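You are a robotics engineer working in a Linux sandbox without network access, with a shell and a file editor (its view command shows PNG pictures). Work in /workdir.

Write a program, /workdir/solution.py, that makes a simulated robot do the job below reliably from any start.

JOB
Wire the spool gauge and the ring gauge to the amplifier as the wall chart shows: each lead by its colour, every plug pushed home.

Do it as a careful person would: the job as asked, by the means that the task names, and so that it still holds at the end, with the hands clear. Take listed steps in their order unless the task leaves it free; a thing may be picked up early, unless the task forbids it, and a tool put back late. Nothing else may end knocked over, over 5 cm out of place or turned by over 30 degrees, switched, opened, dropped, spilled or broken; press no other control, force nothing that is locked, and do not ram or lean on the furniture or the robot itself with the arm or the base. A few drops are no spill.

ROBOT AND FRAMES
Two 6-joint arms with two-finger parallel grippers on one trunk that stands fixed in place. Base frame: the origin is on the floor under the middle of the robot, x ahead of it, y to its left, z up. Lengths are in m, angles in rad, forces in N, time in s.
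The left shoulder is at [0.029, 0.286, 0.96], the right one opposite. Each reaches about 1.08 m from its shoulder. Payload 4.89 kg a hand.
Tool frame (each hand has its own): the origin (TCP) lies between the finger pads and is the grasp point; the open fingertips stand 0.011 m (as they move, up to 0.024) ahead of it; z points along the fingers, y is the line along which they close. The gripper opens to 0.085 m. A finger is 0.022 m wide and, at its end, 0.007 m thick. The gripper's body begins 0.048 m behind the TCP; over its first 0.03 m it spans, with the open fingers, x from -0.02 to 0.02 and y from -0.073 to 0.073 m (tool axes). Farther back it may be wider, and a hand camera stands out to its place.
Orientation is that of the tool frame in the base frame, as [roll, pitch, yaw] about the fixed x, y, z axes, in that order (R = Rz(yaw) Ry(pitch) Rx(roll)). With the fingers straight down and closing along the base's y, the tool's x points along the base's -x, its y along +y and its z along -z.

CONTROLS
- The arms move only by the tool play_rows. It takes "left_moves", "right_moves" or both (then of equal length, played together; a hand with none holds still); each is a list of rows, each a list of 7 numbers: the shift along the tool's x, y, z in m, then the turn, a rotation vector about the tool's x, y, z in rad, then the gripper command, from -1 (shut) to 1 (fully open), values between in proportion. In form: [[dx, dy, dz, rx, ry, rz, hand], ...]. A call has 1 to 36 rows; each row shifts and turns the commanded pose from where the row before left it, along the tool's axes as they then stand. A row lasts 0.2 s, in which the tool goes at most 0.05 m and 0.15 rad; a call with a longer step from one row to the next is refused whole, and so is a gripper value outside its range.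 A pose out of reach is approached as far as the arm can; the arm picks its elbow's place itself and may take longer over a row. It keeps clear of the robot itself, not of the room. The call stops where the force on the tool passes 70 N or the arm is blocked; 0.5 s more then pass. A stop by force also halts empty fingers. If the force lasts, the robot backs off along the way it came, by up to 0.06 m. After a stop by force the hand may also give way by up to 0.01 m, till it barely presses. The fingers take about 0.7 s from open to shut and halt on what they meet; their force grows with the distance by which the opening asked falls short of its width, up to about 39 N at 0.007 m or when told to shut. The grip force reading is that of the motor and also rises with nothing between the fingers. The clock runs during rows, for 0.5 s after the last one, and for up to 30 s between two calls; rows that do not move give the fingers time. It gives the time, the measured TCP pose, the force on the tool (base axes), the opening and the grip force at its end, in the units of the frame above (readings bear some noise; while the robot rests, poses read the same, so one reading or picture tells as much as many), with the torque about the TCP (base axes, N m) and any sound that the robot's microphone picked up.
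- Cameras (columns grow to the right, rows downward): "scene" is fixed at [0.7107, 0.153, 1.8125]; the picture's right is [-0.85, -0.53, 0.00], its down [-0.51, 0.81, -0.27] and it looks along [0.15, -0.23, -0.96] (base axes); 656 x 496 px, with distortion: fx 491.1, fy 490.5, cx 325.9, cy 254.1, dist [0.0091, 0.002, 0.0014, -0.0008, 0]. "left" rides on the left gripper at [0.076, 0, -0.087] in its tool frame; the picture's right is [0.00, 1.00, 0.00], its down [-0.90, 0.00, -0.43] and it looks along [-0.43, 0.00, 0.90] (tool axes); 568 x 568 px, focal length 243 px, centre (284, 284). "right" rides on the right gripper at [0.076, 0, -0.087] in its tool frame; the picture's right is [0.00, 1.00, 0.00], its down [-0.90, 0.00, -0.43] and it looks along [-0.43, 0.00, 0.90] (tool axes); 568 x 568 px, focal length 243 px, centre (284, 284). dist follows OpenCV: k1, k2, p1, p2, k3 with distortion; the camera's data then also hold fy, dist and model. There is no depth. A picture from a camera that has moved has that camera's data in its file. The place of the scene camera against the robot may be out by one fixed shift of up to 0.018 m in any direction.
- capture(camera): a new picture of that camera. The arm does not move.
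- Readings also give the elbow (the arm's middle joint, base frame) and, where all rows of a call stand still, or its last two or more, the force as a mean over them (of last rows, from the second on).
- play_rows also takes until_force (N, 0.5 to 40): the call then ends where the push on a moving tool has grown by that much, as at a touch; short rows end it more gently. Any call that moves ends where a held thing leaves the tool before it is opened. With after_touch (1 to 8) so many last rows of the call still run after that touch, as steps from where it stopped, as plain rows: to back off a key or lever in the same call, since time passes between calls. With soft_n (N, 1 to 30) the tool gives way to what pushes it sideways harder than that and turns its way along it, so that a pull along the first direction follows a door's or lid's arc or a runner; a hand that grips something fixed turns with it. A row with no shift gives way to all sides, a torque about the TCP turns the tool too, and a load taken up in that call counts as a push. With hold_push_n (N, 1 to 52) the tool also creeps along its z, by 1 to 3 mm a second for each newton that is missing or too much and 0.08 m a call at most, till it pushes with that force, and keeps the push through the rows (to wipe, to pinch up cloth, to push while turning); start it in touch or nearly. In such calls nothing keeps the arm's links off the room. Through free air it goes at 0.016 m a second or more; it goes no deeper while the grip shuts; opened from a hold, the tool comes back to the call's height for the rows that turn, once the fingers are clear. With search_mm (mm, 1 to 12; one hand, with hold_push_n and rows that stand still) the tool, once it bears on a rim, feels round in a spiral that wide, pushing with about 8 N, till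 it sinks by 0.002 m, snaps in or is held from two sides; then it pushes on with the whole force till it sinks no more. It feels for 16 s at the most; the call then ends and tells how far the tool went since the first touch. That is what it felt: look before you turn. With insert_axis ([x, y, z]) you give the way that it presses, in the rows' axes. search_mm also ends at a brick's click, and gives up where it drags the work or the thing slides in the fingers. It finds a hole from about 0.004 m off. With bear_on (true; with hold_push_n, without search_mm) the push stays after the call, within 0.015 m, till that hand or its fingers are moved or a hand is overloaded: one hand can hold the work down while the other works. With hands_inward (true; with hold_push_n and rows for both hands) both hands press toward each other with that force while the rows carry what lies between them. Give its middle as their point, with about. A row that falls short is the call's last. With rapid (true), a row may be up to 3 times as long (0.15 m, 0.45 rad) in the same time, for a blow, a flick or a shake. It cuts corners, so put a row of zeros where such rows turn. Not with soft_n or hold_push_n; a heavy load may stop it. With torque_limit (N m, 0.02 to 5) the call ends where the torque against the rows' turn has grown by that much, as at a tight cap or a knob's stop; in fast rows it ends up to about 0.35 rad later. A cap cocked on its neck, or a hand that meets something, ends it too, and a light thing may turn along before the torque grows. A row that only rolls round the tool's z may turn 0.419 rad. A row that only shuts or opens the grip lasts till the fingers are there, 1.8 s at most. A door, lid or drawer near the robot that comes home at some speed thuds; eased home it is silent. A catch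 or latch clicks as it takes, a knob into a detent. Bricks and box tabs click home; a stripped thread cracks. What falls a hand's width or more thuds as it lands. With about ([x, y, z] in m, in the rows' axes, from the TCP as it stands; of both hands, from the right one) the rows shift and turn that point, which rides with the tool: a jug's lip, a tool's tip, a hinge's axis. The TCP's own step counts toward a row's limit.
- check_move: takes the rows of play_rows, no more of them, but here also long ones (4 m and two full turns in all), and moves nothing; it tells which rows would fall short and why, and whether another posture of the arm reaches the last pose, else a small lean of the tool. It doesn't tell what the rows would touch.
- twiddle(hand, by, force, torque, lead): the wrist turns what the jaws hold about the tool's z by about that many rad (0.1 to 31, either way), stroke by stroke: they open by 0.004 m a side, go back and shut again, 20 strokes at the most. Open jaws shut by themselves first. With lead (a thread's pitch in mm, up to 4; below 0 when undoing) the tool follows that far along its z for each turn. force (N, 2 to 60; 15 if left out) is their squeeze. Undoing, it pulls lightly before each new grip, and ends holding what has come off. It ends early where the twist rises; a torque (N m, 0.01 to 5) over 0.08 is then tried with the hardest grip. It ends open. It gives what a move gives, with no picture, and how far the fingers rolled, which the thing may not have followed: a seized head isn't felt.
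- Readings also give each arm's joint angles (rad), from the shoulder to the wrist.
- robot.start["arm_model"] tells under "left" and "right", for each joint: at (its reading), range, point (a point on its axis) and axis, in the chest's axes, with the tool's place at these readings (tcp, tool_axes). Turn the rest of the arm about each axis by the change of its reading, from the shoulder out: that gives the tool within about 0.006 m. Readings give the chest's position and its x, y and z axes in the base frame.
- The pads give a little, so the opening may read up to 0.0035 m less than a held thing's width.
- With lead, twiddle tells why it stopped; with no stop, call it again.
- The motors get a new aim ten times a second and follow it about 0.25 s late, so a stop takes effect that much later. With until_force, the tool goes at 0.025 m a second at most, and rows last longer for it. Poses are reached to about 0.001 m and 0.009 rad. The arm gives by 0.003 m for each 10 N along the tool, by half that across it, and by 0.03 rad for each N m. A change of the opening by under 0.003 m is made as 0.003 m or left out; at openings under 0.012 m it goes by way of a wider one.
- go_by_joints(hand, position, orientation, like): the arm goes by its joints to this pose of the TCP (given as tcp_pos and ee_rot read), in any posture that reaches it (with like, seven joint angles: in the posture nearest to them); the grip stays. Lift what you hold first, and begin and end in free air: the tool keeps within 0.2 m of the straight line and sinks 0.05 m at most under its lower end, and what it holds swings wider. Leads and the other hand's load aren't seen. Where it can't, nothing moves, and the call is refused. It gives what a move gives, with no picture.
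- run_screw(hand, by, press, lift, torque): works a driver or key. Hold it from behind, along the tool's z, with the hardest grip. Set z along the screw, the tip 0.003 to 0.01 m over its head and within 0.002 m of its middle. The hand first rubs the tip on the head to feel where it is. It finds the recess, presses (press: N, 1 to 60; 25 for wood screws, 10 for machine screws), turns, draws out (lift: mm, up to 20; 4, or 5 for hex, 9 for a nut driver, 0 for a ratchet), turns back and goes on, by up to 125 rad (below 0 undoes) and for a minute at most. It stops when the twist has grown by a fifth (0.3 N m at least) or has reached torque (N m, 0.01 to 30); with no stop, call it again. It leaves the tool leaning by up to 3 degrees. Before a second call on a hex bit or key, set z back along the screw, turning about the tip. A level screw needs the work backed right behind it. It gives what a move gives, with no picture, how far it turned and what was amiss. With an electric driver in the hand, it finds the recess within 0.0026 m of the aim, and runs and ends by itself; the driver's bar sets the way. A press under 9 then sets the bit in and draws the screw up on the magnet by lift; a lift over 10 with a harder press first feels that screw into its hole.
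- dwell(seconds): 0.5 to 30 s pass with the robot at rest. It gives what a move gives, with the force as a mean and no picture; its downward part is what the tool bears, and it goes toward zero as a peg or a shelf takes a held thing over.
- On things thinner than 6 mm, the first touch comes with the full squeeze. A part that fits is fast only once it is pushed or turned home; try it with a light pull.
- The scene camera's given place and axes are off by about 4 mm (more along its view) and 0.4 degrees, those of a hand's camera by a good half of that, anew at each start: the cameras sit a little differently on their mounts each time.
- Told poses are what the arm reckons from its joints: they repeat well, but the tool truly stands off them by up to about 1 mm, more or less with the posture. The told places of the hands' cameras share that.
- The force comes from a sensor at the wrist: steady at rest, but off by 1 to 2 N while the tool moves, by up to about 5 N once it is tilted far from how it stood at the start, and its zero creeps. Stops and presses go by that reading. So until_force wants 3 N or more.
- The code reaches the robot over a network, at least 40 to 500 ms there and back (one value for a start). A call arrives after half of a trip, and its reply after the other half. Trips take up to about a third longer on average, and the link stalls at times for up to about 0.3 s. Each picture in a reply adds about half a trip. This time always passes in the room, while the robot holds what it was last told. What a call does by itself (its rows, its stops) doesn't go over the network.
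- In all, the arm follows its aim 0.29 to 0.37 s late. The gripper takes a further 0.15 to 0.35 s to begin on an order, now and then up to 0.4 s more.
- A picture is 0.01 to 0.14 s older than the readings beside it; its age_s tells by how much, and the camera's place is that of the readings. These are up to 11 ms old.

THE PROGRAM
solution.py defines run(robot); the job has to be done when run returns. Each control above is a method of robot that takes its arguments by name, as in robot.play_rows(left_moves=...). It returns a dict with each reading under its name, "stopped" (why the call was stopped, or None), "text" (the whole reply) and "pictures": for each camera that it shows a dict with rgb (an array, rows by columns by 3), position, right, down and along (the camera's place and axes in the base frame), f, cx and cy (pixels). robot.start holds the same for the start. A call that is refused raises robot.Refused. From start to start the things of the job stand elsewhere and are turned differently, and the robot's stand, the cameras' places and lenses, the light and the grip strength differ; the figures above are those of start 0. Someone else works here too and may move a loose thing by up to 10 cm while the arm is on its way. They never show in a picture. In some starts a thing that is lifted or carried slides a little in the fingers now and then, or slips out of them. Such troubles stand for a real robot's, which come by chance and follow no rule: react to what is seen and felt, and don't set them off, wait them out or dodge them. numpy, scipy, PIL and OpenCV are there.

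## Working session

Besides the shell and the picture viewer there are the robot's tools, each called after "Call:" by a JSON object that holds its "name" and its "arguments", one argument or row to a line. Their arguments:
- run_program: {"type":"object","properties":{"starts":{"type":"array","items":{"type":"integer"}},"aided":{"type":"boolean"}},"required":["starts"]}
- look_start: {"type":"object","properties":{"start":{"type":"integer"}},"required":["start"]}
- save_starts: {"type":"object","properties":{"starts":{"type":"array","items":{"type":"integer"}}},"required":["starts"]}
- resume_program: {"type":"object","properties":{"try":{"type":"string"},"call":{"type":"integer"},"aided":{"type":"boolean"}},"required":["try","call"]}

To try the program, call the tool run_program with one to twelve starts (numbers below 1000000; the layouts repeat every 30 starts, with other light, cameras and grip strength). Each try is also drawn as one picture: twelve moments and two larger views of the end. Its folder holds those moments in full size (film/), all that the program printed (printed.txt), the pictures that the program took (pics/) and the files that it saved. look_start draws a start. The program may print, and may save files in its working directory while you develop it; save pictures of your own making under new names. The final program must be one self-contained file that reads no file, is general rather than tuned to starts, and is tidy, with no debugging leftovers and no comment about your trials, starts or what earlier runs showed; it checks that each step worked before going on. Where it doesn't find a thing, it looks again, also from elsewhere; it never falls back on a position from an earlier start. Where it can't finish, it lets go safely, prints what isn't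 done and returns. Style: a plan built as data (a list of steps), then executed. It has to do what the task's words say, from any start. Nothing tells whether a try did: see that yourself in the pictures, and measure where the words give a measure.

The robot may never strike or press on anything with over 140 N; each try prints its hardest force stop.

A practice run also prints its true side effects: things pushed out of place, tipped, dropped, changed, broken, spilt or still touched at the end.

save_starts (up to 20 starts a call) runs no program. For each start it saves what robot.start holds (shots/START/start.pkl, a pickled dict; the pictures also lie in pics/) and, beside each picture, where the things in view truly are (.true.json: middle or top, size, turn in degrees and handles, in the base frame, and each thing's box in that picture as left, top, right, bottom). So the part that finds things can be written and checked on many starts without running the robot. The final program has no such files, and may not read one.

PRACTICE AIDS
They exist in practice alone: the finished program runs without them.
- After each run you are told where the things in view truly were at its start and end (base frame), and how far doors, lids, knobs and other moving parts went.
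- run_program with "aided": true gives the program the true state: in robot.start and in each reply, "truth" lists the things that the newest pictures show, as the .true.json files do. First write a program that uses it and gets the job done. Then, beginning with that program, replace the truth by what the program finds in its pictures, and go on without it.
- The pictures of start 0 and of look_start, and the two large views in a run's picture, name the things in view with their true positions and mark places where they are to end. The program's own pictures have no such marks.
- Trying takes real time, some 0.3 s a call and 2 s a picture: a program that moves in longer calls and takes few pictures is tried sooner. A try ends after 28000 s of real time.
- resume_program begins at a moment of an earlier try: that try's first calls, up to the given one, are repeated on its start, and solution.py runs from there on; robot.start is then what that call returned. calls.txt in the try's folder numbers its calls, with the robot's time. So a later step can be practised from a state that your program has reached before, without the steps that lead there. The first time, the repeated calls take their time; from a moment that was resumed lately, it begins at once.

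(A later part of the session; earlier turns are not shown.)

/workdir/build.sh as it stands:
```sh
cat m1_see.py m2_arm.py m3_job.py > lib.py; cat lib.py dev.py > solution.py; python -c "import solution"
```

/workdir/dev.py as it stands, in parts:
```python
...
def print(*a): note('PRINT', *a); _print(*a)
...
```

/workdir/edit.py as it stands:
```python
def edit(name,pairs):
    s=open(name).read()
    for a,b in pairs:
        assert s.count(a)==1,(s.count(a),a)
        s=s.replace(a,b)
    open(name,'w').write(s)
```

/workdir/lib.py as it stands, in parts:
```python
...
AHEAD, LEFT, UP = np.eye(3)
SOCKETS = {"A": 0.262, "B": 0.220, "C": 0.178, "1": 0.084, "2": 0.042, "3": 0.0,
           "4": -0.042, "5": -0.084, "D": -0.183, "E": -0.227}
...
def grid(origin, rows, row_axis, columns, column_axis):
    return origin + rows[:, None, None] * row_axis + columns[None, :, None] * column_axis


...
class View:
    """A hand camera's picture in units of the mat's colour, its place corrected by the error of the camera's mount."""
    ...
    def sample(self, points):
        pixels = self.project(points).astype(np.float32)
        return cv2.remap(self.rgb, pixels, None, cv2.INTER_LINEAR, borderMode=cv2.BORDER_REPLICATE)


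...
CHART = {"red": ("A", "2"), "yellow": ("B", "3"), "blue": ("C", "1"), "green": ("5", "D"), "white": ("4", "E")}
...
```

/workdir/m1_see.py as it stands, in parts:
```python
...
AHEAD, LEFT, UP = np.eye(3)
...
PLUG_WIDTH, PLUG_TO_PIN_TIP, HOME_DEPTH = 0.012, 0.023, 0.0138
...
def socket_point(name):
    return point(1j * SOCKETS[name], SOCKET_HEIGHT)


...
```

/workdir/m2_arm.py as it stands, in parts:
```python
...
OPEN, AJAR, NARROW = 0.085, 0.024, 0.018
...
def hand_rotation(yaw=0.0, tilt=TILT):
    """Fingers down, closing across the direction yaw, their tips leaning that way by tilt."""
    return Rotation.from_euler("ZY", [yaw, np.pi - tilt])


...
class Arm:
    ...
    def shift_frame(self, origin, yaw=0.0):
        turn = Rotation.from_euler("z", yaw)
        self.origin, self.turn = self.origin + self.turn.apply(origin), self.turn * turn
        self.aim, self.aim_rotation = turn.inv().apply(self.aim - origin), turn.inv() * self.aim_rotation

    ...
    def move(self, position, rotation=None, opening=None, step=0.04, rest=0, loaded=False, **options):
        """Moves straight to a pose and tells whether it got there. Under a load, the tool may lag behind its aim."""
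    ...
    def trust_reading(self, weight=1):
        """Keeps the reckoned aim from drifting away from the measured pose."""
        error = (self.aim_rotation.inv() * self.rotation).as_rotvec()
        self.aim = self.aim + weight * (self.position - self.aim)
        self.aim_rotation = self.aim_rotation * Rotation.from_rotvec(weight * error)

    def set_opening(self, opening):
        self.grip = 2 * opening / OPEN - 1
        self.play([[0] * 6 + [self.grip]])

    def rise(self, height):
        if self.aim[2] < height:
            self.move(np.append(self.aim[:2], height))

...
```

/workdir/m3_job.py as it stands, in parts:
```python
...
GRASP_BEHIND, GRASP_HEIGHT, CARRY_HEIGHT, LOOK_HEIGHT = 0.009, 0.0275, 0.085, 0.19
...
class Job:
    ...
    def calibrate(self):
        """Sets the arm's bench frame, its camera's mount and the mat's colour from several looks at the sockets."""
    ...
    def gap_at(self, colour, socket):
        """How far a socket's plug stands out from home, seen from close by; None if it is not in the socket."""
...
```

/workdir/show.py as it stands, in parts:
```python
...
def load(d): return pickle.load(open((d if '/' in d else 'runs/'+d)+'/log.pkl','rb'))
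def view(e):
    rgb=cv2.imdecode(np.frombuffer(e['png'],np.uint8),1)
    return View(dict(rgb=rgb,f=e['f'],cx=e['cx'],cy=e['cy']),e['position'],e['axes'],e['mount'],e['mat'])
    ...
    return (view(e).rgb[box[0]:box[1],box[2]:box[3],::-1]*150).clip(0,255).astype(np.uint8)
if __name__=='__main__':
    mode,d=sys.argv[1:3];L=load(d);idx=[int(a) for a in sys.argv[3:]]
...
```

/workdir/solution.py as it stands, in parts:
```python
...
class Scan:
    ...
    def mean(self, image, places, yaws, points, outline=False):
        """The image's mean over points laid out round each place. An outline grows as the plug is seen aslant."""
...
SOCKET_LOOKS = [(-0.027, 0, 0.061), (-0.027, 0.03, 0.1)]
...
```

View /workdir/tmp/zoomC2.png

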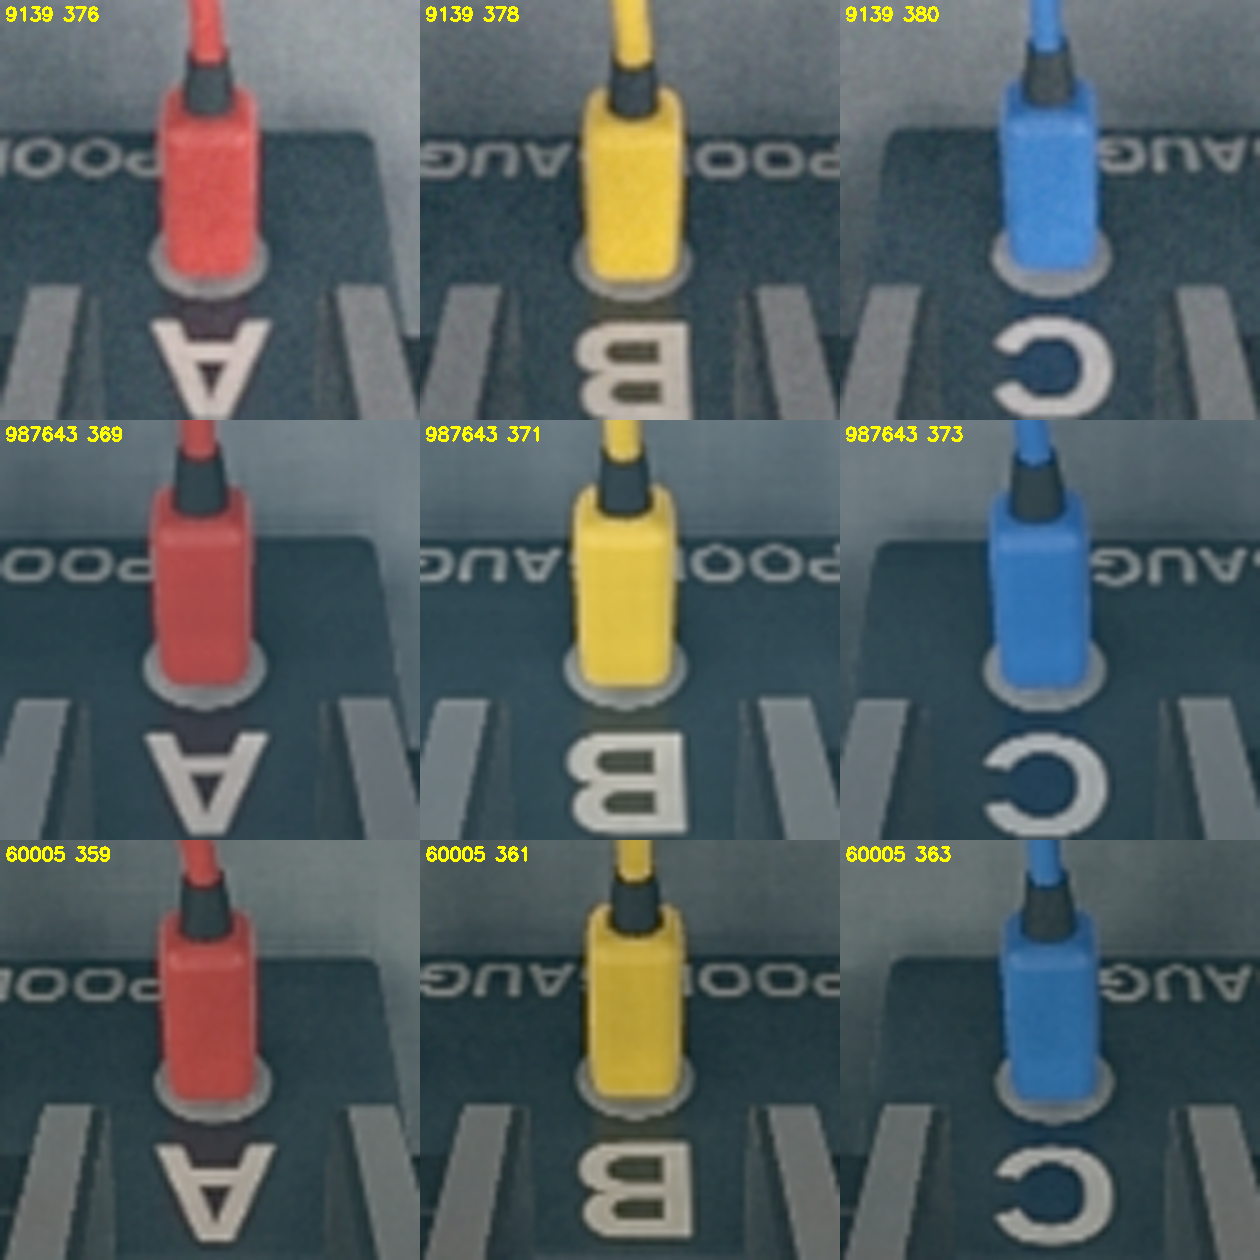

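```bash
cd /workdir && cp solution.py tmp/final_025.py && cat mk_resume.py && python - <<'EOF'
import json,glob,os
for f in sorted(glob.glob('runs/025_start9139/pics/*.json'))[:52]:
    d=json.load(open(f)); print(os.path.basename(f)[:-5], d['position'], end=' | ')
EOF
echo; sed -n 85,150p runs/025_start9139/calls.txt | tr '\n' ';'
```

```text
"""usage: mk_resume.py run look  -> solution.py that goes on from that run with its frames"""
import sys,os,pickle,numpy as np
d,k=sys.argv[1],int(sys.argv[2]); L=pickle.load(open('runs/%s/log.pkl'%d,'rb'))
fr={}
for side in('left','right'):
    es=[e for e in L if e['side']==side and e['tag'] not in('calibrate','find_bench')]
    e=es[0]; pairs=[(np.array(t['centre'])-e['origin'],t['local']) for x in es for t in x['truth']]
    yaw=np.median([np.angle(complex(*a[:2])/complex(*b[:2])) for a,b in pairs]) if pairs else 0.
    fr[side]=(e['origin'].tolist(),float(yaw),e['mount'].tolist(),e['mat'].tolist())
os.system('sh build.sh')
open('solution.py','a').write('''
_FR=%r
PLAN=[]
def _bench(self):
    for arm in self.arms:
        o,y,m,c=_FR[arm.side]; arm.shift_frame(np.array(o),y); arm.mount=np.array(m); arm.mat_colour=np.array(c)
    self.arm=min(self.arms,key=lambda a:a.position[2])
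    self.gaps={s:0. for s in %r}
    self.loose={c:[-0.06+0.1j] for c in CHART}
    self.carry_out(*%s); print(sorted(self.gaps)); self.gaps={}; globals().update(ROUNDS=0)
Job.find_bench=_bench
'''%(fr,sys.argv[3],sys.argv[4]))
print(L[k]['n'])
000_left [0.4896, 0.3228, 1.2299] | 000_right [0.5116, -0.1496, 1.2112] | 000_scene [0.6606, 0.0788, 1.8258] | 004_left [0.568, 0.0801, 0.9486] | 008_right [0.629, -0.0744, 0.9478] | 010_right [0.6706, 0.0665, 0.895] | 013_right [0.6711, -0.1357, 0.896] | 015_right [0.6293, -0.0753, 0.8397] | 018_right [0.6534, -0.1449, 0.8672] | 020_right [0.6532, 0.0049, 0.8669] | 026_left [0.6282, 0.1855, 0.9485] | 028_left [0.6712, 0.0442, 0.8971] | 031_left [0.6711, 0.2471, 0.8967] | 033_left [0.6289, 0.1857, 0.8414] | 036_left [0.6533, 0.2561, 0.868] | 038_left [0.6532, 0.1058, 0.8681] | 041_left [0.6336, 0.2743, 1.0166] | 043_left [0.5702, 0.3344, 0.8897] | 060_left [0.6334, 0.2832, 1.0162] | 062_left [0.5803, 0.3326, 0.8882] | 078_left [0.6341, 0.2014, 1.0172] | 081_left [0.6002, 0.1903, 0.8903] | 091_left [0.6575, 0.3161, 0.8578] | 099_left [0.6774, 0.3166, 0.8969] | 102_left [0.6344, 0.178, 1.016] | 104_left [0.6358, 0.1827, 0.8891] | 119_left [0.635, 0.0653, 1.0164] | 121_left [0.6551, 0.1744, 0.8895] | 131_left [0.6579, 0.2321, 0.8578] | 139_left [0.6776, 0.2326, 0.8971] | 141_left [0.6337, 0.0468, 1.0165] | 143_left [0.5951, 0.1028, 0.8887] | 153_left [0.6583, 0.1382, 0.862] | 161_left [0.6771, 0.1375, 0.8971] | 163_left [0.6348, 0.0159, 1.0164] | 165_left [0.648, 0.0542, 0.8898] | 179_left [0.6331, -0.0078, 1.0163] | 181_left [0.6398, 0.0116, 0.8892] | 197_right [0.6348, -0.1374, 1.0182] | 199_right [0.6005, -0.1132, 0.8895] | 208_right [0.659, -0.0299, 0.8591] | 215_right [0.6781, -0.029, 0.8979] | 217_right [0.6357, -0.1609, 1.0168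] | 220_right [0.6207, -0.1047, 0.8892] | 229_right [0.6591, -0.129, 0.8576] | 236_right [0.6786, -0.1283, 0.8972] | 241_left [0.6337, 0.0538, 1.0158] | 243_left [0.6333, 0.0299, 0.8901] | 256_left [0.6339, 0.0787, 1.0176] | 258_left [0.6405, 0.0353, 0.8901] | 267_left [0.6593, 0.0125, 0.8595] | 274_left [0.6777, 0.0122, 0.8981] | 
85 177.7 s play_rows;86 181.1 s play_rows;87 186.2 s play_rows;88 189.0 s play_rows;89 191.7 s play_rows;90 193.2 s play_rows;91 194.7 s play_rows;92 197.1 s play_rows;93 197.6 s capture;94 201.2 s play_rows;95 201.7 s capture;96 203.8 s play_rows;97 206.0 s play_rows;98 208.7 s play_rows;99 210.5 s play_rows;100 213.9 s play_rows;101 220.7 s play_rows;102 223.3 s play_rows;103 223.7 s capture;104 225.2 s play_rows;105 229.7 s play_rows;106 232.4 s play_rows;107 233.7 s play_rows;108 235.8 s play_rows;109 237.5 s play_rows;110 237.9 s capture;111 240.6 s play_rows;112 241.1 s capture;113 244.0 s play_rows;114 244.5 s capture;115 246.4 s play_rows;116 248.5 s play_rows;117 251.0 s play_rows;118 252.7 s play_rows;119 256.0 s play_rows;120 261.6 s play_rows;121 264.0 s play_rows;122 264.5 s capture;123 266.1 s play_rows;124 270.6 s play_rows;125 273.0 s play_rows;126 274.4 s play_rows;127 276.1 s play_rows;128 277.6 s play_rows;129 278.1 s capture;130 280.6 s play_rows;131 281.1 s capture;132 284.0 s play_rows;133 284.5 s capture;134 286.4 s play_rows;135 288.7 s play_rows;136 291.2 s play_rows;137 292.9 s play_rows;138 296.3 s play_rows;139 298.9 s play_rows;140 301.6 s play_rows;141 304.1 s play_rows;142 305.8 s play_rows;143 307.2 s play_rows;144 309.3 s play_rows;145 309.8 s capture;146 312.0 s play_rows;147 312.5 s capture;148 314.4 s play_rows;149 316.6 s play_rows;150 319.3 s play_rows;
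```

```bash
cd /workdir && python - <<'EOF'
import cv2, numpy as np, json, glob, os
r=[]
for n,box in (('131',(250,400,209,359)),('139',(248,332,242,326)),('380',(248,332,242,326))):
    im=cv2.imread(f'runs/025_start9139/pics/{n}_left.png')
    c=cv2.resize(im[box[0]:box[1],box[2]:box[3]],(420,420),interpolation=cv2.INTER_CUBIC)
    c=(255*(c/255.)**0.7).astype(np.uint8); cv2.putText(c,n,(5,20),0,0.6,(0,255,255),2); r.append(c)
r2=[]
for n in ('119','121','141'):
    im=cv2.imread(f'runs/025_start9139/pics/{n}_left.png'); c=cv2.resize(im,(420,420),interpolation=cv2.INTER_AREA); cv2.putText(c,n,(5,20),0,0.6,(0,255,255),2); r2.append(c)
cv2.imwrite('tmp/zoomC3.png',np.vstack([np.hstack(r),np.hstack(r2)]))
for f in sorted(glob.glob('runs/025_start9139/pics/*.json'))[52:]:
    d=json.load(open(f)); print(os.path.basename(f)[:-5], d['position'], end=' | ')
EOF
```

```text
278_right [0.6349, -0.0788, 1.0179] | 281_right [0.6573, -0.0292, 0.8906] | 289_right [0.6587, -0.172, 0.8582] | 297_right [0.6783, -0.1729, 0.8968] | 301_left [0.6338, 0.2741, 1.0163] | 303_left [0.6772, 0.2424, 0.8901] | 313_left [0.6579, 0.096, 0.8642] | 320_left [0.6807, 0.0961, 0.8989] | 331_left [0.6784, 0.0964, 0.8979] | 333_left [0.635, 0.4365, 1.0162] | 335_left [0.5672, 0.3847, 0.8892] | 344_left [0.6579, 0.0554, 0.8584] | 352_left [0.6783, 0.0543, 0.8973] | 354_left [0.6336, 0.4628, 1.0166] | 356_left [0.6337, 0.3183, 1.0163] | 358_left [0.6326, 0.2192, 0.8893] | 366_left [0.6584, 0.274, 0.858] | 374_left [0.6778, 0.274, 0.8975] | 376_left [0.6776, 0.3169, 0.8977] | 378_left [0.6772, 0.2741, 0.8976] | 380_left [0.6772, 0.2322, 0.8969] | 382_left [0.6775, 0.1381, 0.8969] | 384_left [0.6773, 0.0965, 0.8965] | 386_left [0.6768, 0.0542, 0.8976] | 388_left [0.6775, 0.0128, 0.8969] | 390_left [0.6777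, -0.0296, 0.8972] | 395_right [0.6775, -0.1289, 0.8964] | 397_right [0.6779, -0.1726, 0.8972] | 
```

View /workdir/tmp/zoomC3.png

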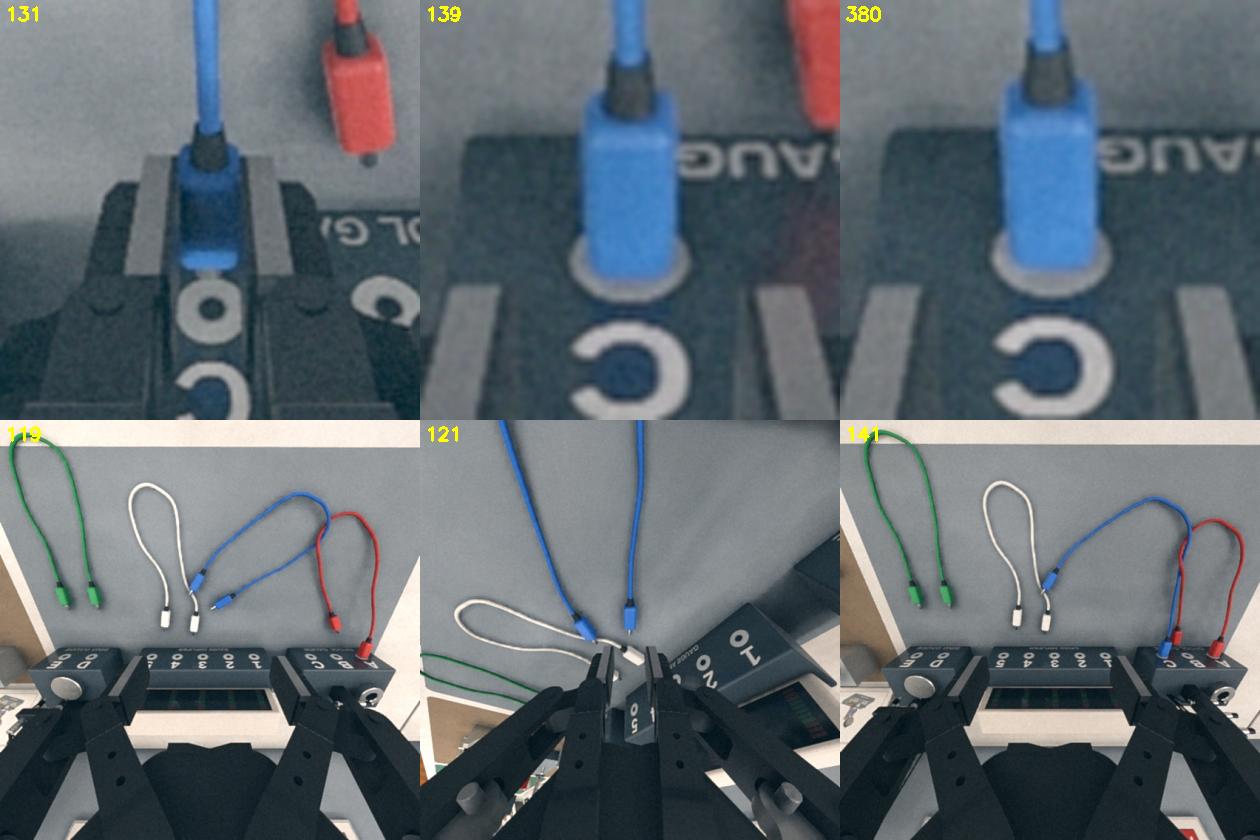

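```bash
cd /workdir && cat m1_see.py m2_arm.py m3_job.py | grep -v '^\s*note(' > solution.py && cat >> solution.py <<'EOF'


def run(robot):
    np.set_printoptions(precision=4, suppress=True, linewidth=200)
    job = Job(robot); arm = job.arm
    arm.shift_frame(np.array([0.80, 0.055, 0.74]))
    job.calibrate()
    def truth(s):
        r = robot.capture(camera="left")
        print('   truth', [(t['centre'], t.get('turn')) for t in r['truth'] if t['name'] == 'blue plug'])
    for s in ("C", "1"):
        print(s, 'gap', job.gap_at("blue", s)); truth(s)
        pos = socket_point(s) - HOME_DEPTH * AHEAD + [-0.011, 0, 0.0215]
        arm.move(pos + 0.03 * UP, hand_rotation(), AJAR)
        arm.move(pos, step=0.005, until_force=5)
        arm.set_opening(0)
        print('open', arm.opening, arm.reading['left_contact_force'])
        for k in range(8):
            arm.move(arm.aim - 0.0006 * AHEAD, rest=3, loaded=True)
            extra = [l for l in arm.reading['text'].split('\n') if not l.startswith(('left', 'right', 'chest', 't:', 'stopped'))]
            print('  ', (arm.position * 1000).round(1), np.round(arm.reading['left_contact_force'], 1), extra)
        truth(s)
        arm.set_opening(AJAR); arm.trust_reading(); arm.rise(CARRY_HEIGHT)
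EOF
python - <<'EOF'
import cv2, numpy as np
r=[]
for n in ('301','303','313','320','331','333'):
    im=cv2.imread(f'/workdir/runs/025_start9139/pics/{n}_left.png'); im=cv2.resize(im[120:420,134:434],(480,480),interpolation=cv2.INTER_CUBIC); cv2.putText(im,n,(5,20),0,0.6,(0,255,255),2); r.append(im)
cv2.imwrite('/workdir/tmp/zoomC4.png',np.vstack([np.hstack(r[:3]),np.hstack(r[3:])]))
EOF
sed -n 248,285p runs/025_start9139/calls.txt | tr '\n' ';'
```

```text
248 530.4 s play_rows;249 533.0 s play_rows;250 534.3 s play_rows;251 536.4 s play_rows;252 537.9 s play_rows;253 538.5 s capture;254 540.4 s play_rows;255 542.9 s play_rows;256 545.2 s play_rows;257 545.6 s capture;258 548.0 s play_rows;259 548.5 s capture;260 550.4 s play_rows;261 552.6 s play_rows;262 555.1 s play_rows;263 556.4 s play_rows;264 558.5 s play_rows;265 561.6 s play_rows;266 569.5 s play_rows;267 571.8 s play_rows;268 572.2 s capture;269 573.7 s play_rows;270 578.4 s play_rows;271 580.9 s play_rows;272 582.2 s play_rows;273 584.5 s play_rows;274 586.0 s play_rows;275 586.5 s capture;276 588.4 s play_rows;277 590.5 s play_rows;278 593.0 s play_rows;279 594.7 s play_rows;280 598.7 s play_rows;281 600.0 s play_rows;282 601.7 s play_rows;283 602.9 s play_rows;284 604.8 s play_rows;285 605.3 s capture;
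```

View /workdir/tmp/zoomC4.png

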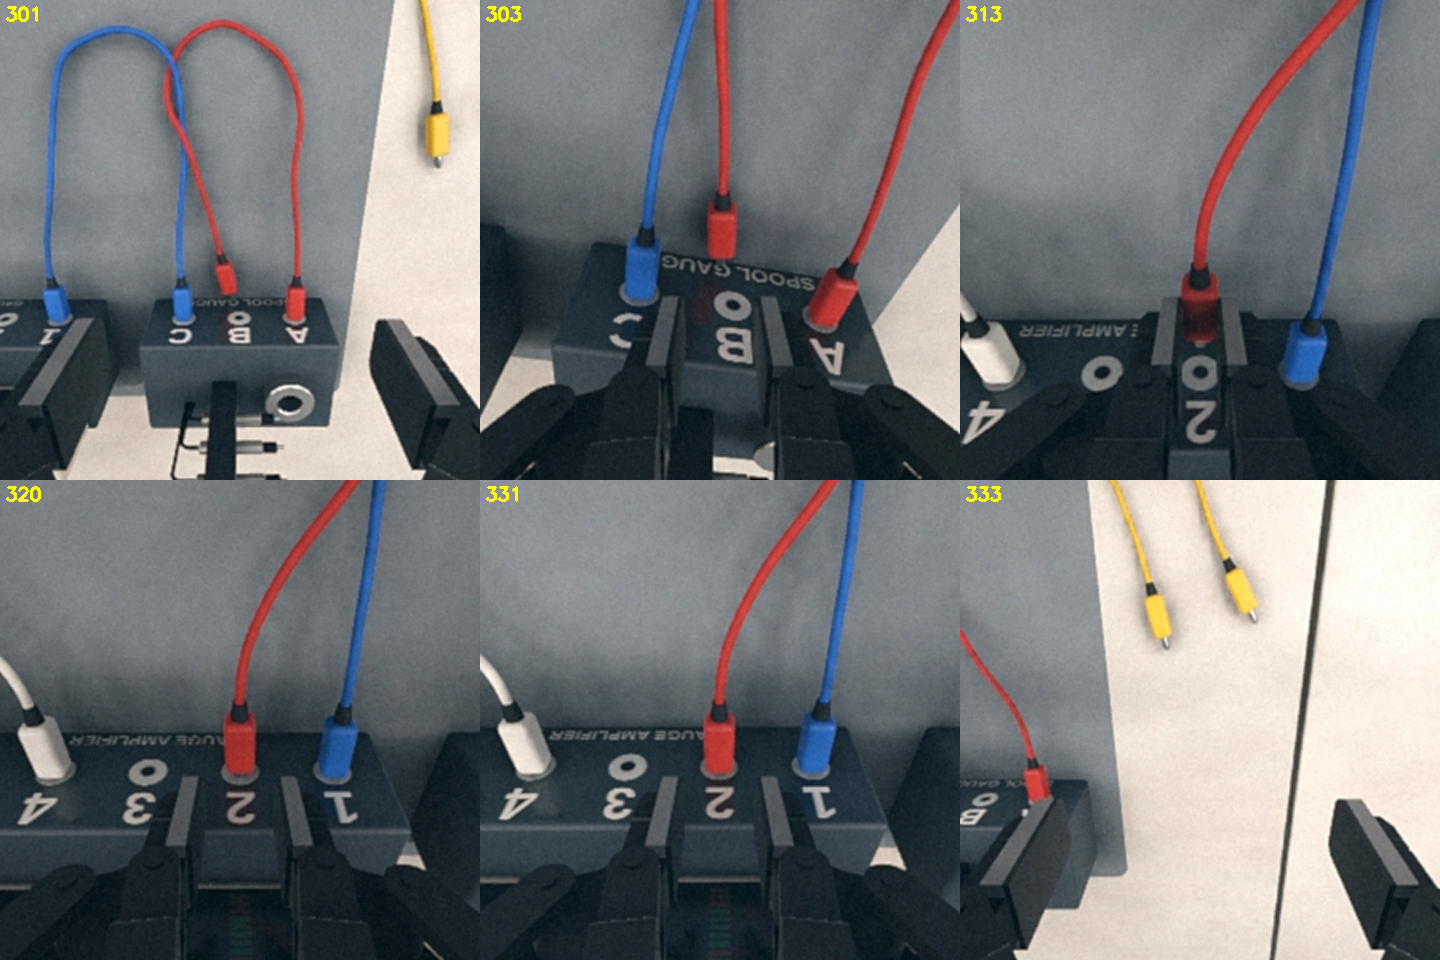

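Call:
{"name": "resume_program", "arguments": {
  "try": "025_start9139",
  "call": 349,
  "aided": true
}}

```text
start 9139: the program crashed; ended at 758 s after 12 calls; force stops 0; side effects: none; picture: runs/026_start9139/film.png
truly, at the start (base frame, m): yellow lead middle [0.567, 0.312, 0.743]; yellow plug middle [0.677, 0.333, 0.746], turned 88.0 degrees; yellow plug middle [0.675, 0.285, 0.746], turned 88.0 degrees; red lead middle [0.606, 0.166, 0.744]; red plug middle [0.7, 0.227, 0.746], turned 109.0 degrees; red plug middle [0.717, 0.18, 0.747], turned 111.0 degrees; blue lead middle [0.608, 0.129, 0.744]; blue plug middle [0.712, 0.087, 0.746], turned 53.0 degrees; blue plug middle [0.685, 0.047, 0.746], turned 58.0 degrees; white lead middle [0.642, 0.003, 0.743]; white plug middle [0.752, 0.041, 0.746], turned 81.0 degrees; white plug middle [0.743, -0.006, 0.746], turned 80.0 degrees; green lead middle [0.597, -0.137, 0.743]; green plug middle [0.705, -0.112, 0.746], turned 91.0 degrees; green plug middle [0.706, -0.16, 0.746], turned 91.0 degrees; brass end stop middle [0.67, -0.275, 0.758], turned -90.0 degrees
truly, at the end (base frame, m): yellow lead middle [0.69, 0.165, 0.759]; yellow plug middle [0.787, 0.275, 0.772], turned 90.0 degrees; yellow plug middle [0.787, 0.055, 0.772], turned 90.0 degrees; red lead middle [0.691, 0.207, 0.756]; red plug middle [0.787, 0.317, 0.772], turned 90.0 degrees; red plug middle [0.787, 0.097, 0.772], turned 90.0 degrees; blue lead middle [0.679, 0.183, 0.754]; blue plug middle [0.786, 0.233, 0.771], turned 91.0 degrees; blue plug middle [0.787, 0.139, 0.772], turned 90.0 degrees; white lead middle [0.688, -0.092, 0.759]; white plug middle [0.787, 0.013, 0.772], turned 90.0 degrees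; white plug middle [0.787, -0.172, 0.772], turned 90.0 degrees; green lead middle [0.679, -0.078, 0.755]; green plug middle [0.787, -0.029, 0.772], turned 90.0 degrees; green plug middle [0.787, -0.128, 0.772], turned 90.0 degrees; vee block middle [0.63, -0.33, 0.758], turned -90.0 degrees
Traceback (most recent call last):
  File "solution.py", line 823, in run
    job.calibrate()
    ~~~~~~~~~~~~~^^
  File "solution.py", line 511, in calibrate
    raise Trouble("the sockets were not seen clearly")
<run_path>.Trouble: the sockets were not seen clearly
```

```bash
cd /workdir && python - <<'EOF'
from edit import edit
edit('solution.py',[('    job.calibrate()\n    def truth','    arm.move(np.array([-0.08, 0.178, 0.13]), hand_rotation(), AJAR)\n    def truth'),
("        print(s, 'gap', job.gap_at(\"blue\", s)); truth(s)","        arm.move(socket_point(s) + SOCKET_LOOKS[0], hand_rotation(), AJAR, rest=1); print(s); truth(s)")])
EOF
```

```text
(no output)
```

Call:
{"name": "resume_program", "arguments": {
  "try": "025_start9139",
  "call": 349,
  "aided": true
}}

```text
start 9139: the program ran to its end; ended at 795 s after 33 calls; force stops 0; side effects: none; picture: runs/027_start9139/film.png
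truly, at the start (base frame, m): yellow lead middle [0.567, 0.312, 0.743]; yellow plug middle [0.677, 0.333, 0.746], turned 88.0 degrees; yellow plug middle [0.675, 0.285, 0.746], turned 88.0 degrees; red lead middle [0.606, 0.166, 0.744]; red plug middle [0.7, 0.227, 0.746], turned 109.0 degrees; red plug middle [0.717, 0.18, 0.747], turned 111.0 degrees; blue lead middle [0.608, 0.129, 0.744]; blue plug middle [0.712, 0.087, 0.746], turned 53.0 degrees; blue plug middle [0.685, 0.047, 0.746], turned 58.0 degrees; white lead middle [0.642, 0.003, 0.743]; white plug middle [0.752, 0.041, 0.746], turned 81.0 degrees; white plug middle [0.743, -0.006, 0.746], turned 80.0 degrees; green lead middle [0.597, -0.137, 0.743]; green plug middle [0.705, -0.112, 0.746], turned 91.0 degrees; green plug middle [0.706, -0.16, 0.746], turned 91.0 degrees; brass end stop middle [0.67, -0.275, 0.758], turned -90.0 degrees
truly, at the end (base frame, m): yellow lead middle [0.69, 0.165, 0.758]; yellow plug middle [0.787, 0.275, 0.772], turned 90.0 degrees; yellow plug middle [0.787, 0.055, 0.772], turned 90.0 degrees; red lead middle [0.691, 0.207, 0.756]; red plug middle [0.787, 0.317, 0.772], turned 90.0 degrees; red plug middle [0.787, 0.097, 0.772], turned 90.0 degrees; blue lead middle [0.678, 0.184, 0.753]; blue plug middle [0.784, 0.233, 0.771], turned 89.0 degrees; blue plug middle [0.787, 0.139, 0.772], turned 90.0 degrees; white lead middle [0.688, -0.092, 0.759]; white plug middle [0.787, 0.013, 0.772], turned 90.0 degrees; white plug middle [0.787, -0.172, 0.772], turned 90.0 degrees; green lead middle [0.679, -0.078, 0.755]; green plug middle [0.787, -0.029, 0.772], turned 90.0 degrees; green plug middle [0.787, -0.128, 0.772], turned 90.0 degrees; vee block middle [0.63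, -0.33, 0.758], turned -90.0 degrees
C
   truth [([0.786, 0.233, 0.771], None), ([0.787, 0.139, 0.772], None)]
open 0.0123 [0.6, -1.7, -0.1]
   [-23.9 178.1  54.3] [ 0.3 -2.1  0.1] []
   [-23.9 178.1  54.2] [ 3.4 -1.2  0. ] []
   [-24.  178.1  54.1] [ 6.5 -1.3 -0.1] []
   [-24.  178.   54.1] [ 6.6 -1.6 -0.1] []
   [-24.1 178.   54.1] [ 9.1 -1.3 -0.2] []
   [-25.3 177.9  54.2] [ 9.3 -1.2 -0.3] []
   [-25.3 177.9  54.2] [ 9.3 -1.2 -0.3] []
   [-26.3 178.1  53.9] [ 9.6 -3.6  0.1] []
   truth [([0.784, 0.233, 0.771], None), ([0.787, 0.139, 0.772], None)]
1
   truth [([0.784, 0.233, 0.771], None), ([0.787, 0.139, 0.772], None)]
open 0.0123 [-0.3, -0.3, -0.6]
   [-25.4  83.5  53.1] [ 3.7 -0.5 -0.4] []
   [-25.4  83.5  53.1] [ 3.6 -0.6 -0.2] []
   [-25.5  83.6  53. ] [ 6.2 -0.8 -0.5] []
   [-25.6  83.6  53. ] [ 6.1 -0.8 -0.4] []
   [-25.6  83.6  52.9] [ 9.7 -1.1 -0.4] []
   [-25.7  83.8  52.8] [13.6 -4.  -0.5] []
   [-25.8  83.8  52.8] [13.6 -4.  -0.2] []
   [-25.8  83.7  52.8] [16.  -2.2 -0.7] []
   truth [([0.784, 0.233, 0.771], None), ([0.787, 0.139, 0.772], None)]
```

```bash
cd /workdir && python - <<'EOF'
from edit import edit
edit('solution.py',[('for s in ("C", "1"):','for s in ("C",):'),
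('''        for k in range(8):
            arm.move(arm.aim - 0.0006 * AHEAD, rest=3, loaded=True)
''','''        for k in [-1] * 11 + [1] * 16 + [-1] * 12:
            arm.move(arm.aim + k * 0.001 * AHEAD, rest=3, loaded=True)
'''),
("np.round(arm.reading['left_contact_force'], 1), extra)","np.round(arm.reading['left_contact_force'], 1), extra, k)")])
EOF
```

```text
(no output)
```

Call:
{"name": "resume_program", "arguments": {
  "try": "025_start9139",
  "call": 110,
  "aided": true
}}

```text
start 9139: the program ran to its end; ended at 325 s after 48 calls; force stops 0; side effects: none; picture: runs/028_start9139/film.png
truly, at the start (base frame, m): yellow lead middle [0.567, 0.312, 0.743]; yellow plug middle [0.677, 0.333, 0.746], turned 88.0 degrees; yellow plug middle [0.675, 0.285, 0.746], turned 88.0 degrees; red lead middle [0.606, 0.166, 0.744]; red plug middle [0.7, 0.227, 0.746], turned 109.0 degrees; red plug middle [0.717, 0.18, 0.747], turned 111.0 degrees; blue lead middle [0.608, 0.129, 0.744]; blue plug middle [0.712, 0.087, 0.746], turned 53.0 degrees; blue plug middle [0.685, 0.047, 0.746], turned 58.0 degrees; white lead middle [0.642, 0.003, 0.743]; white plug middle [0.752, 0.041, 0.746], turned 81.0 degrees; white plug middle [0.743, -0.006, 0.746], turned 80.0 degrees; green lead middle [0.597, -0.137, 0.743]; green plug middle [0.705, -0.112, 0.746], turned 91.0 degrees; green plug middle [0.706, -0.16, 0.746], turned 91.0 degrees; brass end stop middle [0.67, -0.275, 0.758], turned -90.0 degrees
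truly, at the end (base frame, m): yellow lead middle [0.561, 0.399, 0.743]; yellow plug middle [0.654, 0.465, 0.746], turned 118.0 degrees; yellow plug middle [0.671, 0.41, 0.746], turned 104.0 degrees; red lead middle [0.674, 0.277, 0.751]; red plug middle [0.787, 0.317, 0.772], turned 90.0 degrees; red plug middle [0.776, 0.261, 0.746], turned 101.0 degrees; blue lead middle [0.643, 0.18, 0.749]; blue plug middle [0.781, 0.233, 0.772], turned 90.0 degrees; blue plug middle [0.685, 0.047, 0.746], turned 58.0 degrees; white lead middle [0.642, 0.003, 0.743]; white plug middle [0.752, 0.041, 0.746], turned 81.0 degrees; white plug middle [0.743, -0.006, 0.746], turned 80.0 degrees; green lead middle [0.597, -0.137, 0.743]; green plug middle [0.705, -0.112, 0.746], turned 91.0 degrees; green plug middle [0.706, -0.16, 0.746], turned 91.0 degrees; vee block middle [0.63, -0.33, 0.758], turned -90.0 degrees
C
   truth [([0.787, 0.233, 0.772], None), ([0.685, 0.047, 0.746], None)]
open 0.0123 [0.0, -0.5, -0.5]
   [-25.  177.7  54.4] [ 3.2 -0.3 -0.6] [] -1
   [-25.1 177.7  54.3] [ 6.5 -0.4 -0.7] [] -1
   [-25.2 177.7  54.2] [ 9.5 -0.6 -0.6] [] -1
   [-26.2 177.8  54. ] [ 9.5 -0.3 -0.8] [] -1
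   [-27.2 177.7  54. ] [ 9.7 -0.5 -0.8] [] -1
   [-28.1 177.9  54.2] [ 9.7 -0.4 -0.6] [] -1
   [-29.7 177.9  54. ] [ 7.8 -0.5 -0.7] [] -1
   [-32.6 178.   54.1] [ 1.8  0.3 -0.8] ['heard: pop'] -1
   [-33.6 177.9  53.8] [ 0.5 -0.3 -0.7] [] -1
   [-34.7 177.7  54.8] [ 0.4  0.4 -0.1] [] -1
   [-35.6 177.4  54.7] [ 0.8  0.6 -0.6] [] -1
   [-34.8 177.7  54.7] [ 0.3  0.4 -1. ] [] 1
   [-33.9 177.6  54.5] [-0.7  0.4 -1. ] [] 1
   [-33.2 177.7  54.6] [-1.5  0.3 -0.8] [] 1
   [-32.5 177.8  54.6] [-2.6  0.3 -0.9] [] 1
   [-31.9 177.8  54.6] [-3.4  0.6 -0.5] [] 1
   [-30.8 177.6  54.4] [-4.8  0.  -0.4] [] 1
   [-30.  177.6  54.4] [-6.2  0.5 -0.4] [] 1
   [-29.7 177.6  54.4] [-6.7  0.7 -0.7] [] 1
   [-29.1 177.6  54.6] [-8.5  1.1 -0.3] [] 1
   [-28.7 177.6  54.6] [-9.2  1.3 -0.2] [] 1
   [-27.1 177.7  54.8] [-8.8  0.9 -0.9] [] 1
   [-26.7 177.7  54.8] [-9.   0.7 -1. ] [] 1
   [-25.1 177.8  54.4] [-9.3  0.7 -0.5] ['heard: snap'] 1
   [-24.6 177.7  54.3] [-13.1   1.2   1.6] [] 1
   [-24.6 177.7  54.3] [-14.5   1.5   2. ] [] 1
   [-24.6 177.7  54.4] [-17.8   1.6   2.4] [] 1
   [-24.6 177.7  54.4] [-14.6   1.7   1.9] [] -1
   [-24.6 177.7  54.3] [-10.8   1.5  -0.4] [] -1
   [-24.6 177.7  54.3] [-7.6  1.2 -0.9] [] -1
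   [-24.7 177.7  54.2] [-4.7  1.1 -0.9] [] -1
   [-24.7 177.7  54.1] [-1.   1.  -0.6] [] -1
   [-24.8 177.7  54. ] [ 2.8  0.9 -0.5] [] -1
   [-24.9 177.9  54. ] [ 6.2 -1.6 -0.7] [] -1
   [-25.  177.8  53.9] [ 8.7  0.4 -0.7] [] -1
   [-26.3 177.7  54.1] [ 9.5 -1.5 -0.5] [] -1
   [-27.1 177.9  54.1] [ 9.3  0.2 -1.2] [] -1
   [-28.4 177.9  54.2] [ 9.2 -1.8 -0.8] [] -1
   [-30.2 177.7  54.1] [ 6.4 -0.1 -0.8] [] -1
   truth [([0.781, 0.233, 0.772], None), ([0.685, 0.047, 0.746], None)]
```

```bash
cd /workdir && cp tmp/final_025.py solution.py && python - <<'EOF'
import glob,re,numpy as np
from collections import defaultdict
same,other=[],[]; by=defaultdict(list)
for d in sorted(glob.glob('runs/023_*')):
    side=None; g=defaultdict(list)
    for l in open(d+'/trace.txt'):
        p=l.split()
        if p[0].isdigit() and p[1] in 'lr': side=p[1]
        if l.startswith('# GAP'): g[p[2]].append((side,float(p[3])*1000))
    print(d[9:], ' '.join('%s:%s'%(s,'/'.join('%s%.1f'%x for x in v)) for s,v in sorted(g.items())))
    for s,v in g.items():
        (same if v[0][0]==v[-1][0] else other).append(v[-1][1]-v[0][1]); by[s]+= [x[1] for x in v]
for n,a in (('same',same),('other',other)): print(n,len(a),np.mean(a).round(2),np.std(a).round(2),np.min(a).round(2),np.max(a).round(2))
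for s,a in sorted(by.items()): print(s,np.mean(a).round(2),np.std(a).round(2),min(a),max(a))
EOF
```

```text
start102 1:l0.8/l0.6 2:l0.8/l0.4 3:l0.8/l0.4 4:r0.4/l0.4 5:r0.4/r0.6 A:l1.0/l0.8 B:l0.8/l1.1 C:l0.6/l0.6 D:r0.8/r0.6 E:r0.2/r0.2
start103 1:l0.2/l0.6 2:l1.0/l0.4 3:l0.8/l0.8 4:l0.2/l0.6 5:r0.6/l0.2 A:l1.0/l0.6 B:l0.8/l1.1 C:l0.6/l0.4 D:r0.8/r1.1 E:r0.8/r0.8
start104 1:l0.6/l0.4 2:l0.2/l0.2 3:l0.4/l0.6 4:l0.8/l0.4 5:r0.6/l0.4 A:l0.6/l1.0 B:l1.3/l1.0 C:l1.0/l0.6 D:r0.6/r-0.0 E:r0.2/r0.2
start107 1:l1.3/l0.6 2:l0.6/l1.0 3:l1.0/l0.8 4:l0.6/l0.6 5:r0.6/l1.0 A:l0.8/l0.6 B:l0.8/l0.8 C:l1.0/l0.6 D:r0.4/r-0.2 E:r0.6/r0.8
start108 1:l0.8/l0.8 2:l1.0/l0.6 3:l0.8/r0.4 4:r0.8/r0.8 5:r0.8/r0.8 A:l0.8/l0.8 B:l1.0/l0.8 C:l0.8/l0.4 D:r0.8/r0.8 E:r0.6/r0.6
start112 1:r0.4/l1.0 2:l1.0/r0.4 3:l0.6/r0.6 4:r0.4/r0.4 5:r0.8/r0.8 A:l0.8/l0.8 B:l0.6/l1.0 C:l0.8/l1.0 D:r1.0/r1.3 E:r0.8/r1.3
start91 1:l0.6/l0.6 2:l0.4/l0.6 3:l0.8/l0.4 4:r0.6/l0.4 5:r1.1/r1.0 A:l1.5/l0.6 B:l0.6/l0.6 C:l1.0/l1.0 D:r0.6/r0.4 E:r0.2/r0.4
start92 1:l0.8/l1.0 2:l0.8/l0.8 3:l0.6/l0.4 4:r1.1/l0.8 5:r0.6/r1.0 A:l0.8/l0.8 B:l0.8/l0.8 C:l0.8/l1.1 D:r1.1/r1.0 E:r1.0/r0.8
start94 1:l0.6/l1.0 2:l0.8/l0.6 3:l0.4/l0.6 4:r0.8/l0.6 5:r0.6/r0.6 A:l0.8/l0.4 B:l0.8/l0.6 C:l0.8/l0.8 D:r0.4/r0.4 E:r0.2/r0.4
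start95 1:r1.1/l0.6 2:l0.4/l0.4 3:l0.2/r0.6 4:r0.4/r0.4 5:r0.2/r0.8 A:l0.8/l0.8 B:l1.0/l1.0 C:l0.4/l0.8 D:r0.6/r0.4 E:r-0.0/r-0.0
start97 1:l0.8/l0.6 2:l1.0/l0.8 3:l0.4/l0.4 4:l0.6/l0.8 5:r1.1/l0.6 A:l1.1/l1.1 B:l1.0/l1.1 C:l1.0/l1.1 D:r1.0/r0.6 E:r0.4/r0.2
start99 1:l0.8/l1.0 2:l0.8/l0.8 3:l0.8/l1.1 4:l1.0/l1.0 5:r0.6/l1.0 A:l1.0/l0.8 B:l0.6/l1.1 C:l1.1/l1.0 D:r0.6/r0.6 E:r0.2/r0.4
same 105 -0.03 0.28 -0.9 0.6
other 15 -0.1 0.37 -0.6 0.6
1 0.73 0.24 0.2 1.3
2 0.66 0.25 0.2 1.0
3 0.61 0.22 0.2 1.1
4 0.62 0.23 0.2 1.1
5 0.7 0.25 0.2 1.1
A 0.84 0.22 0.4 1.5
B 0.88 0.19 0.6 1.3
C 0.8 0.23 0.4 1.1
D 0.65 0.34 -0.2 1.3
E 0.47 0.33 -0.0 1.3
```

```bash
cd /workdir && sh build.sh && cp tmp/final_025.py solution.py && cat t_util.py | head -30 && cat > t_gap.py <<'EOF'
import glob,pickle,json,sys,numpy as np,cv2
from lib import *
COL={s:c for c,ss in CHART.items() for s in ss}
def mkview(e):
    rgb=cv2.imdecode(np.frombuffer(e['png'],np.uint8),cv2.IMREAD_UNCHANGED)
    return View(dict(rgb=rgb,f=e['f'],cx=e['cx'],cy=e['cy']),e['position'],e['axes'],e['mount'],e['mat'])
def samples(pat='runs/023_*'):
    for d in sorted(glob.glob(pat)):
        for k,e in enumerate(pickle.load(open(d+'/log.pkl','rb'))):
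            if e['tag']=='gap_at' and e['tcp'][2]<0.1:
                s=min(SOCKETS,key=lambda s:abs(SOCKETS[s]-e['tcp'][1])); yield d[5:],k,s,mkview(e)
def profile(view,s):
    z=np.arange(0.0,0.014,0.0001)
    return z,view.sample(grid(socket_point(s),z,UP,np.linspace(-0.002,0.002,5),LEFT)).mean(1)
if __name__=='__main__':
    S=list(samples()); pickle.dump([(d,k,s,profile(v,s)[1]) for d,k,s,v in S],open('tmp/prof.pkl','wb'))
    W=np.full((5*200,2*560,3),255,np.uint8)
    for i,c in enumerate(CHART):
        for d,k,s,v in S:
            if COL[s]!=c: continue
            z,p=profile(v,s); g=p.mean(-1); ch=np.linalg.norm(p-g[:,None],axis=-1)
            for j,a in enumerate((g,ch)):
                pts=np.stack([j*560+z*40000,i*200+195-a*85],1).astype(np.int32); cv2.polylines(W,[pts],False,(60,60,60),1)
        cv2.putText(W,c,(450,i*200+20),0,0.6,(0,0,255),1)
    cv2.imwrite('tmp/prof.png',W)
EOF
python t_gap.py
```

```text
from lib import *
def tint(v,row):
    P=grid(row[:3]*[1,1,0]+[0,0,0.74],np.arange(-0.24,-0.03,0.003),np.array([1.,0,0]),np.arange(-0.24,0.3,0.003),np.array([0,1.,0]))
    return np.median(v.sample(v.rgb,P)[v.sees(P)],0)
```

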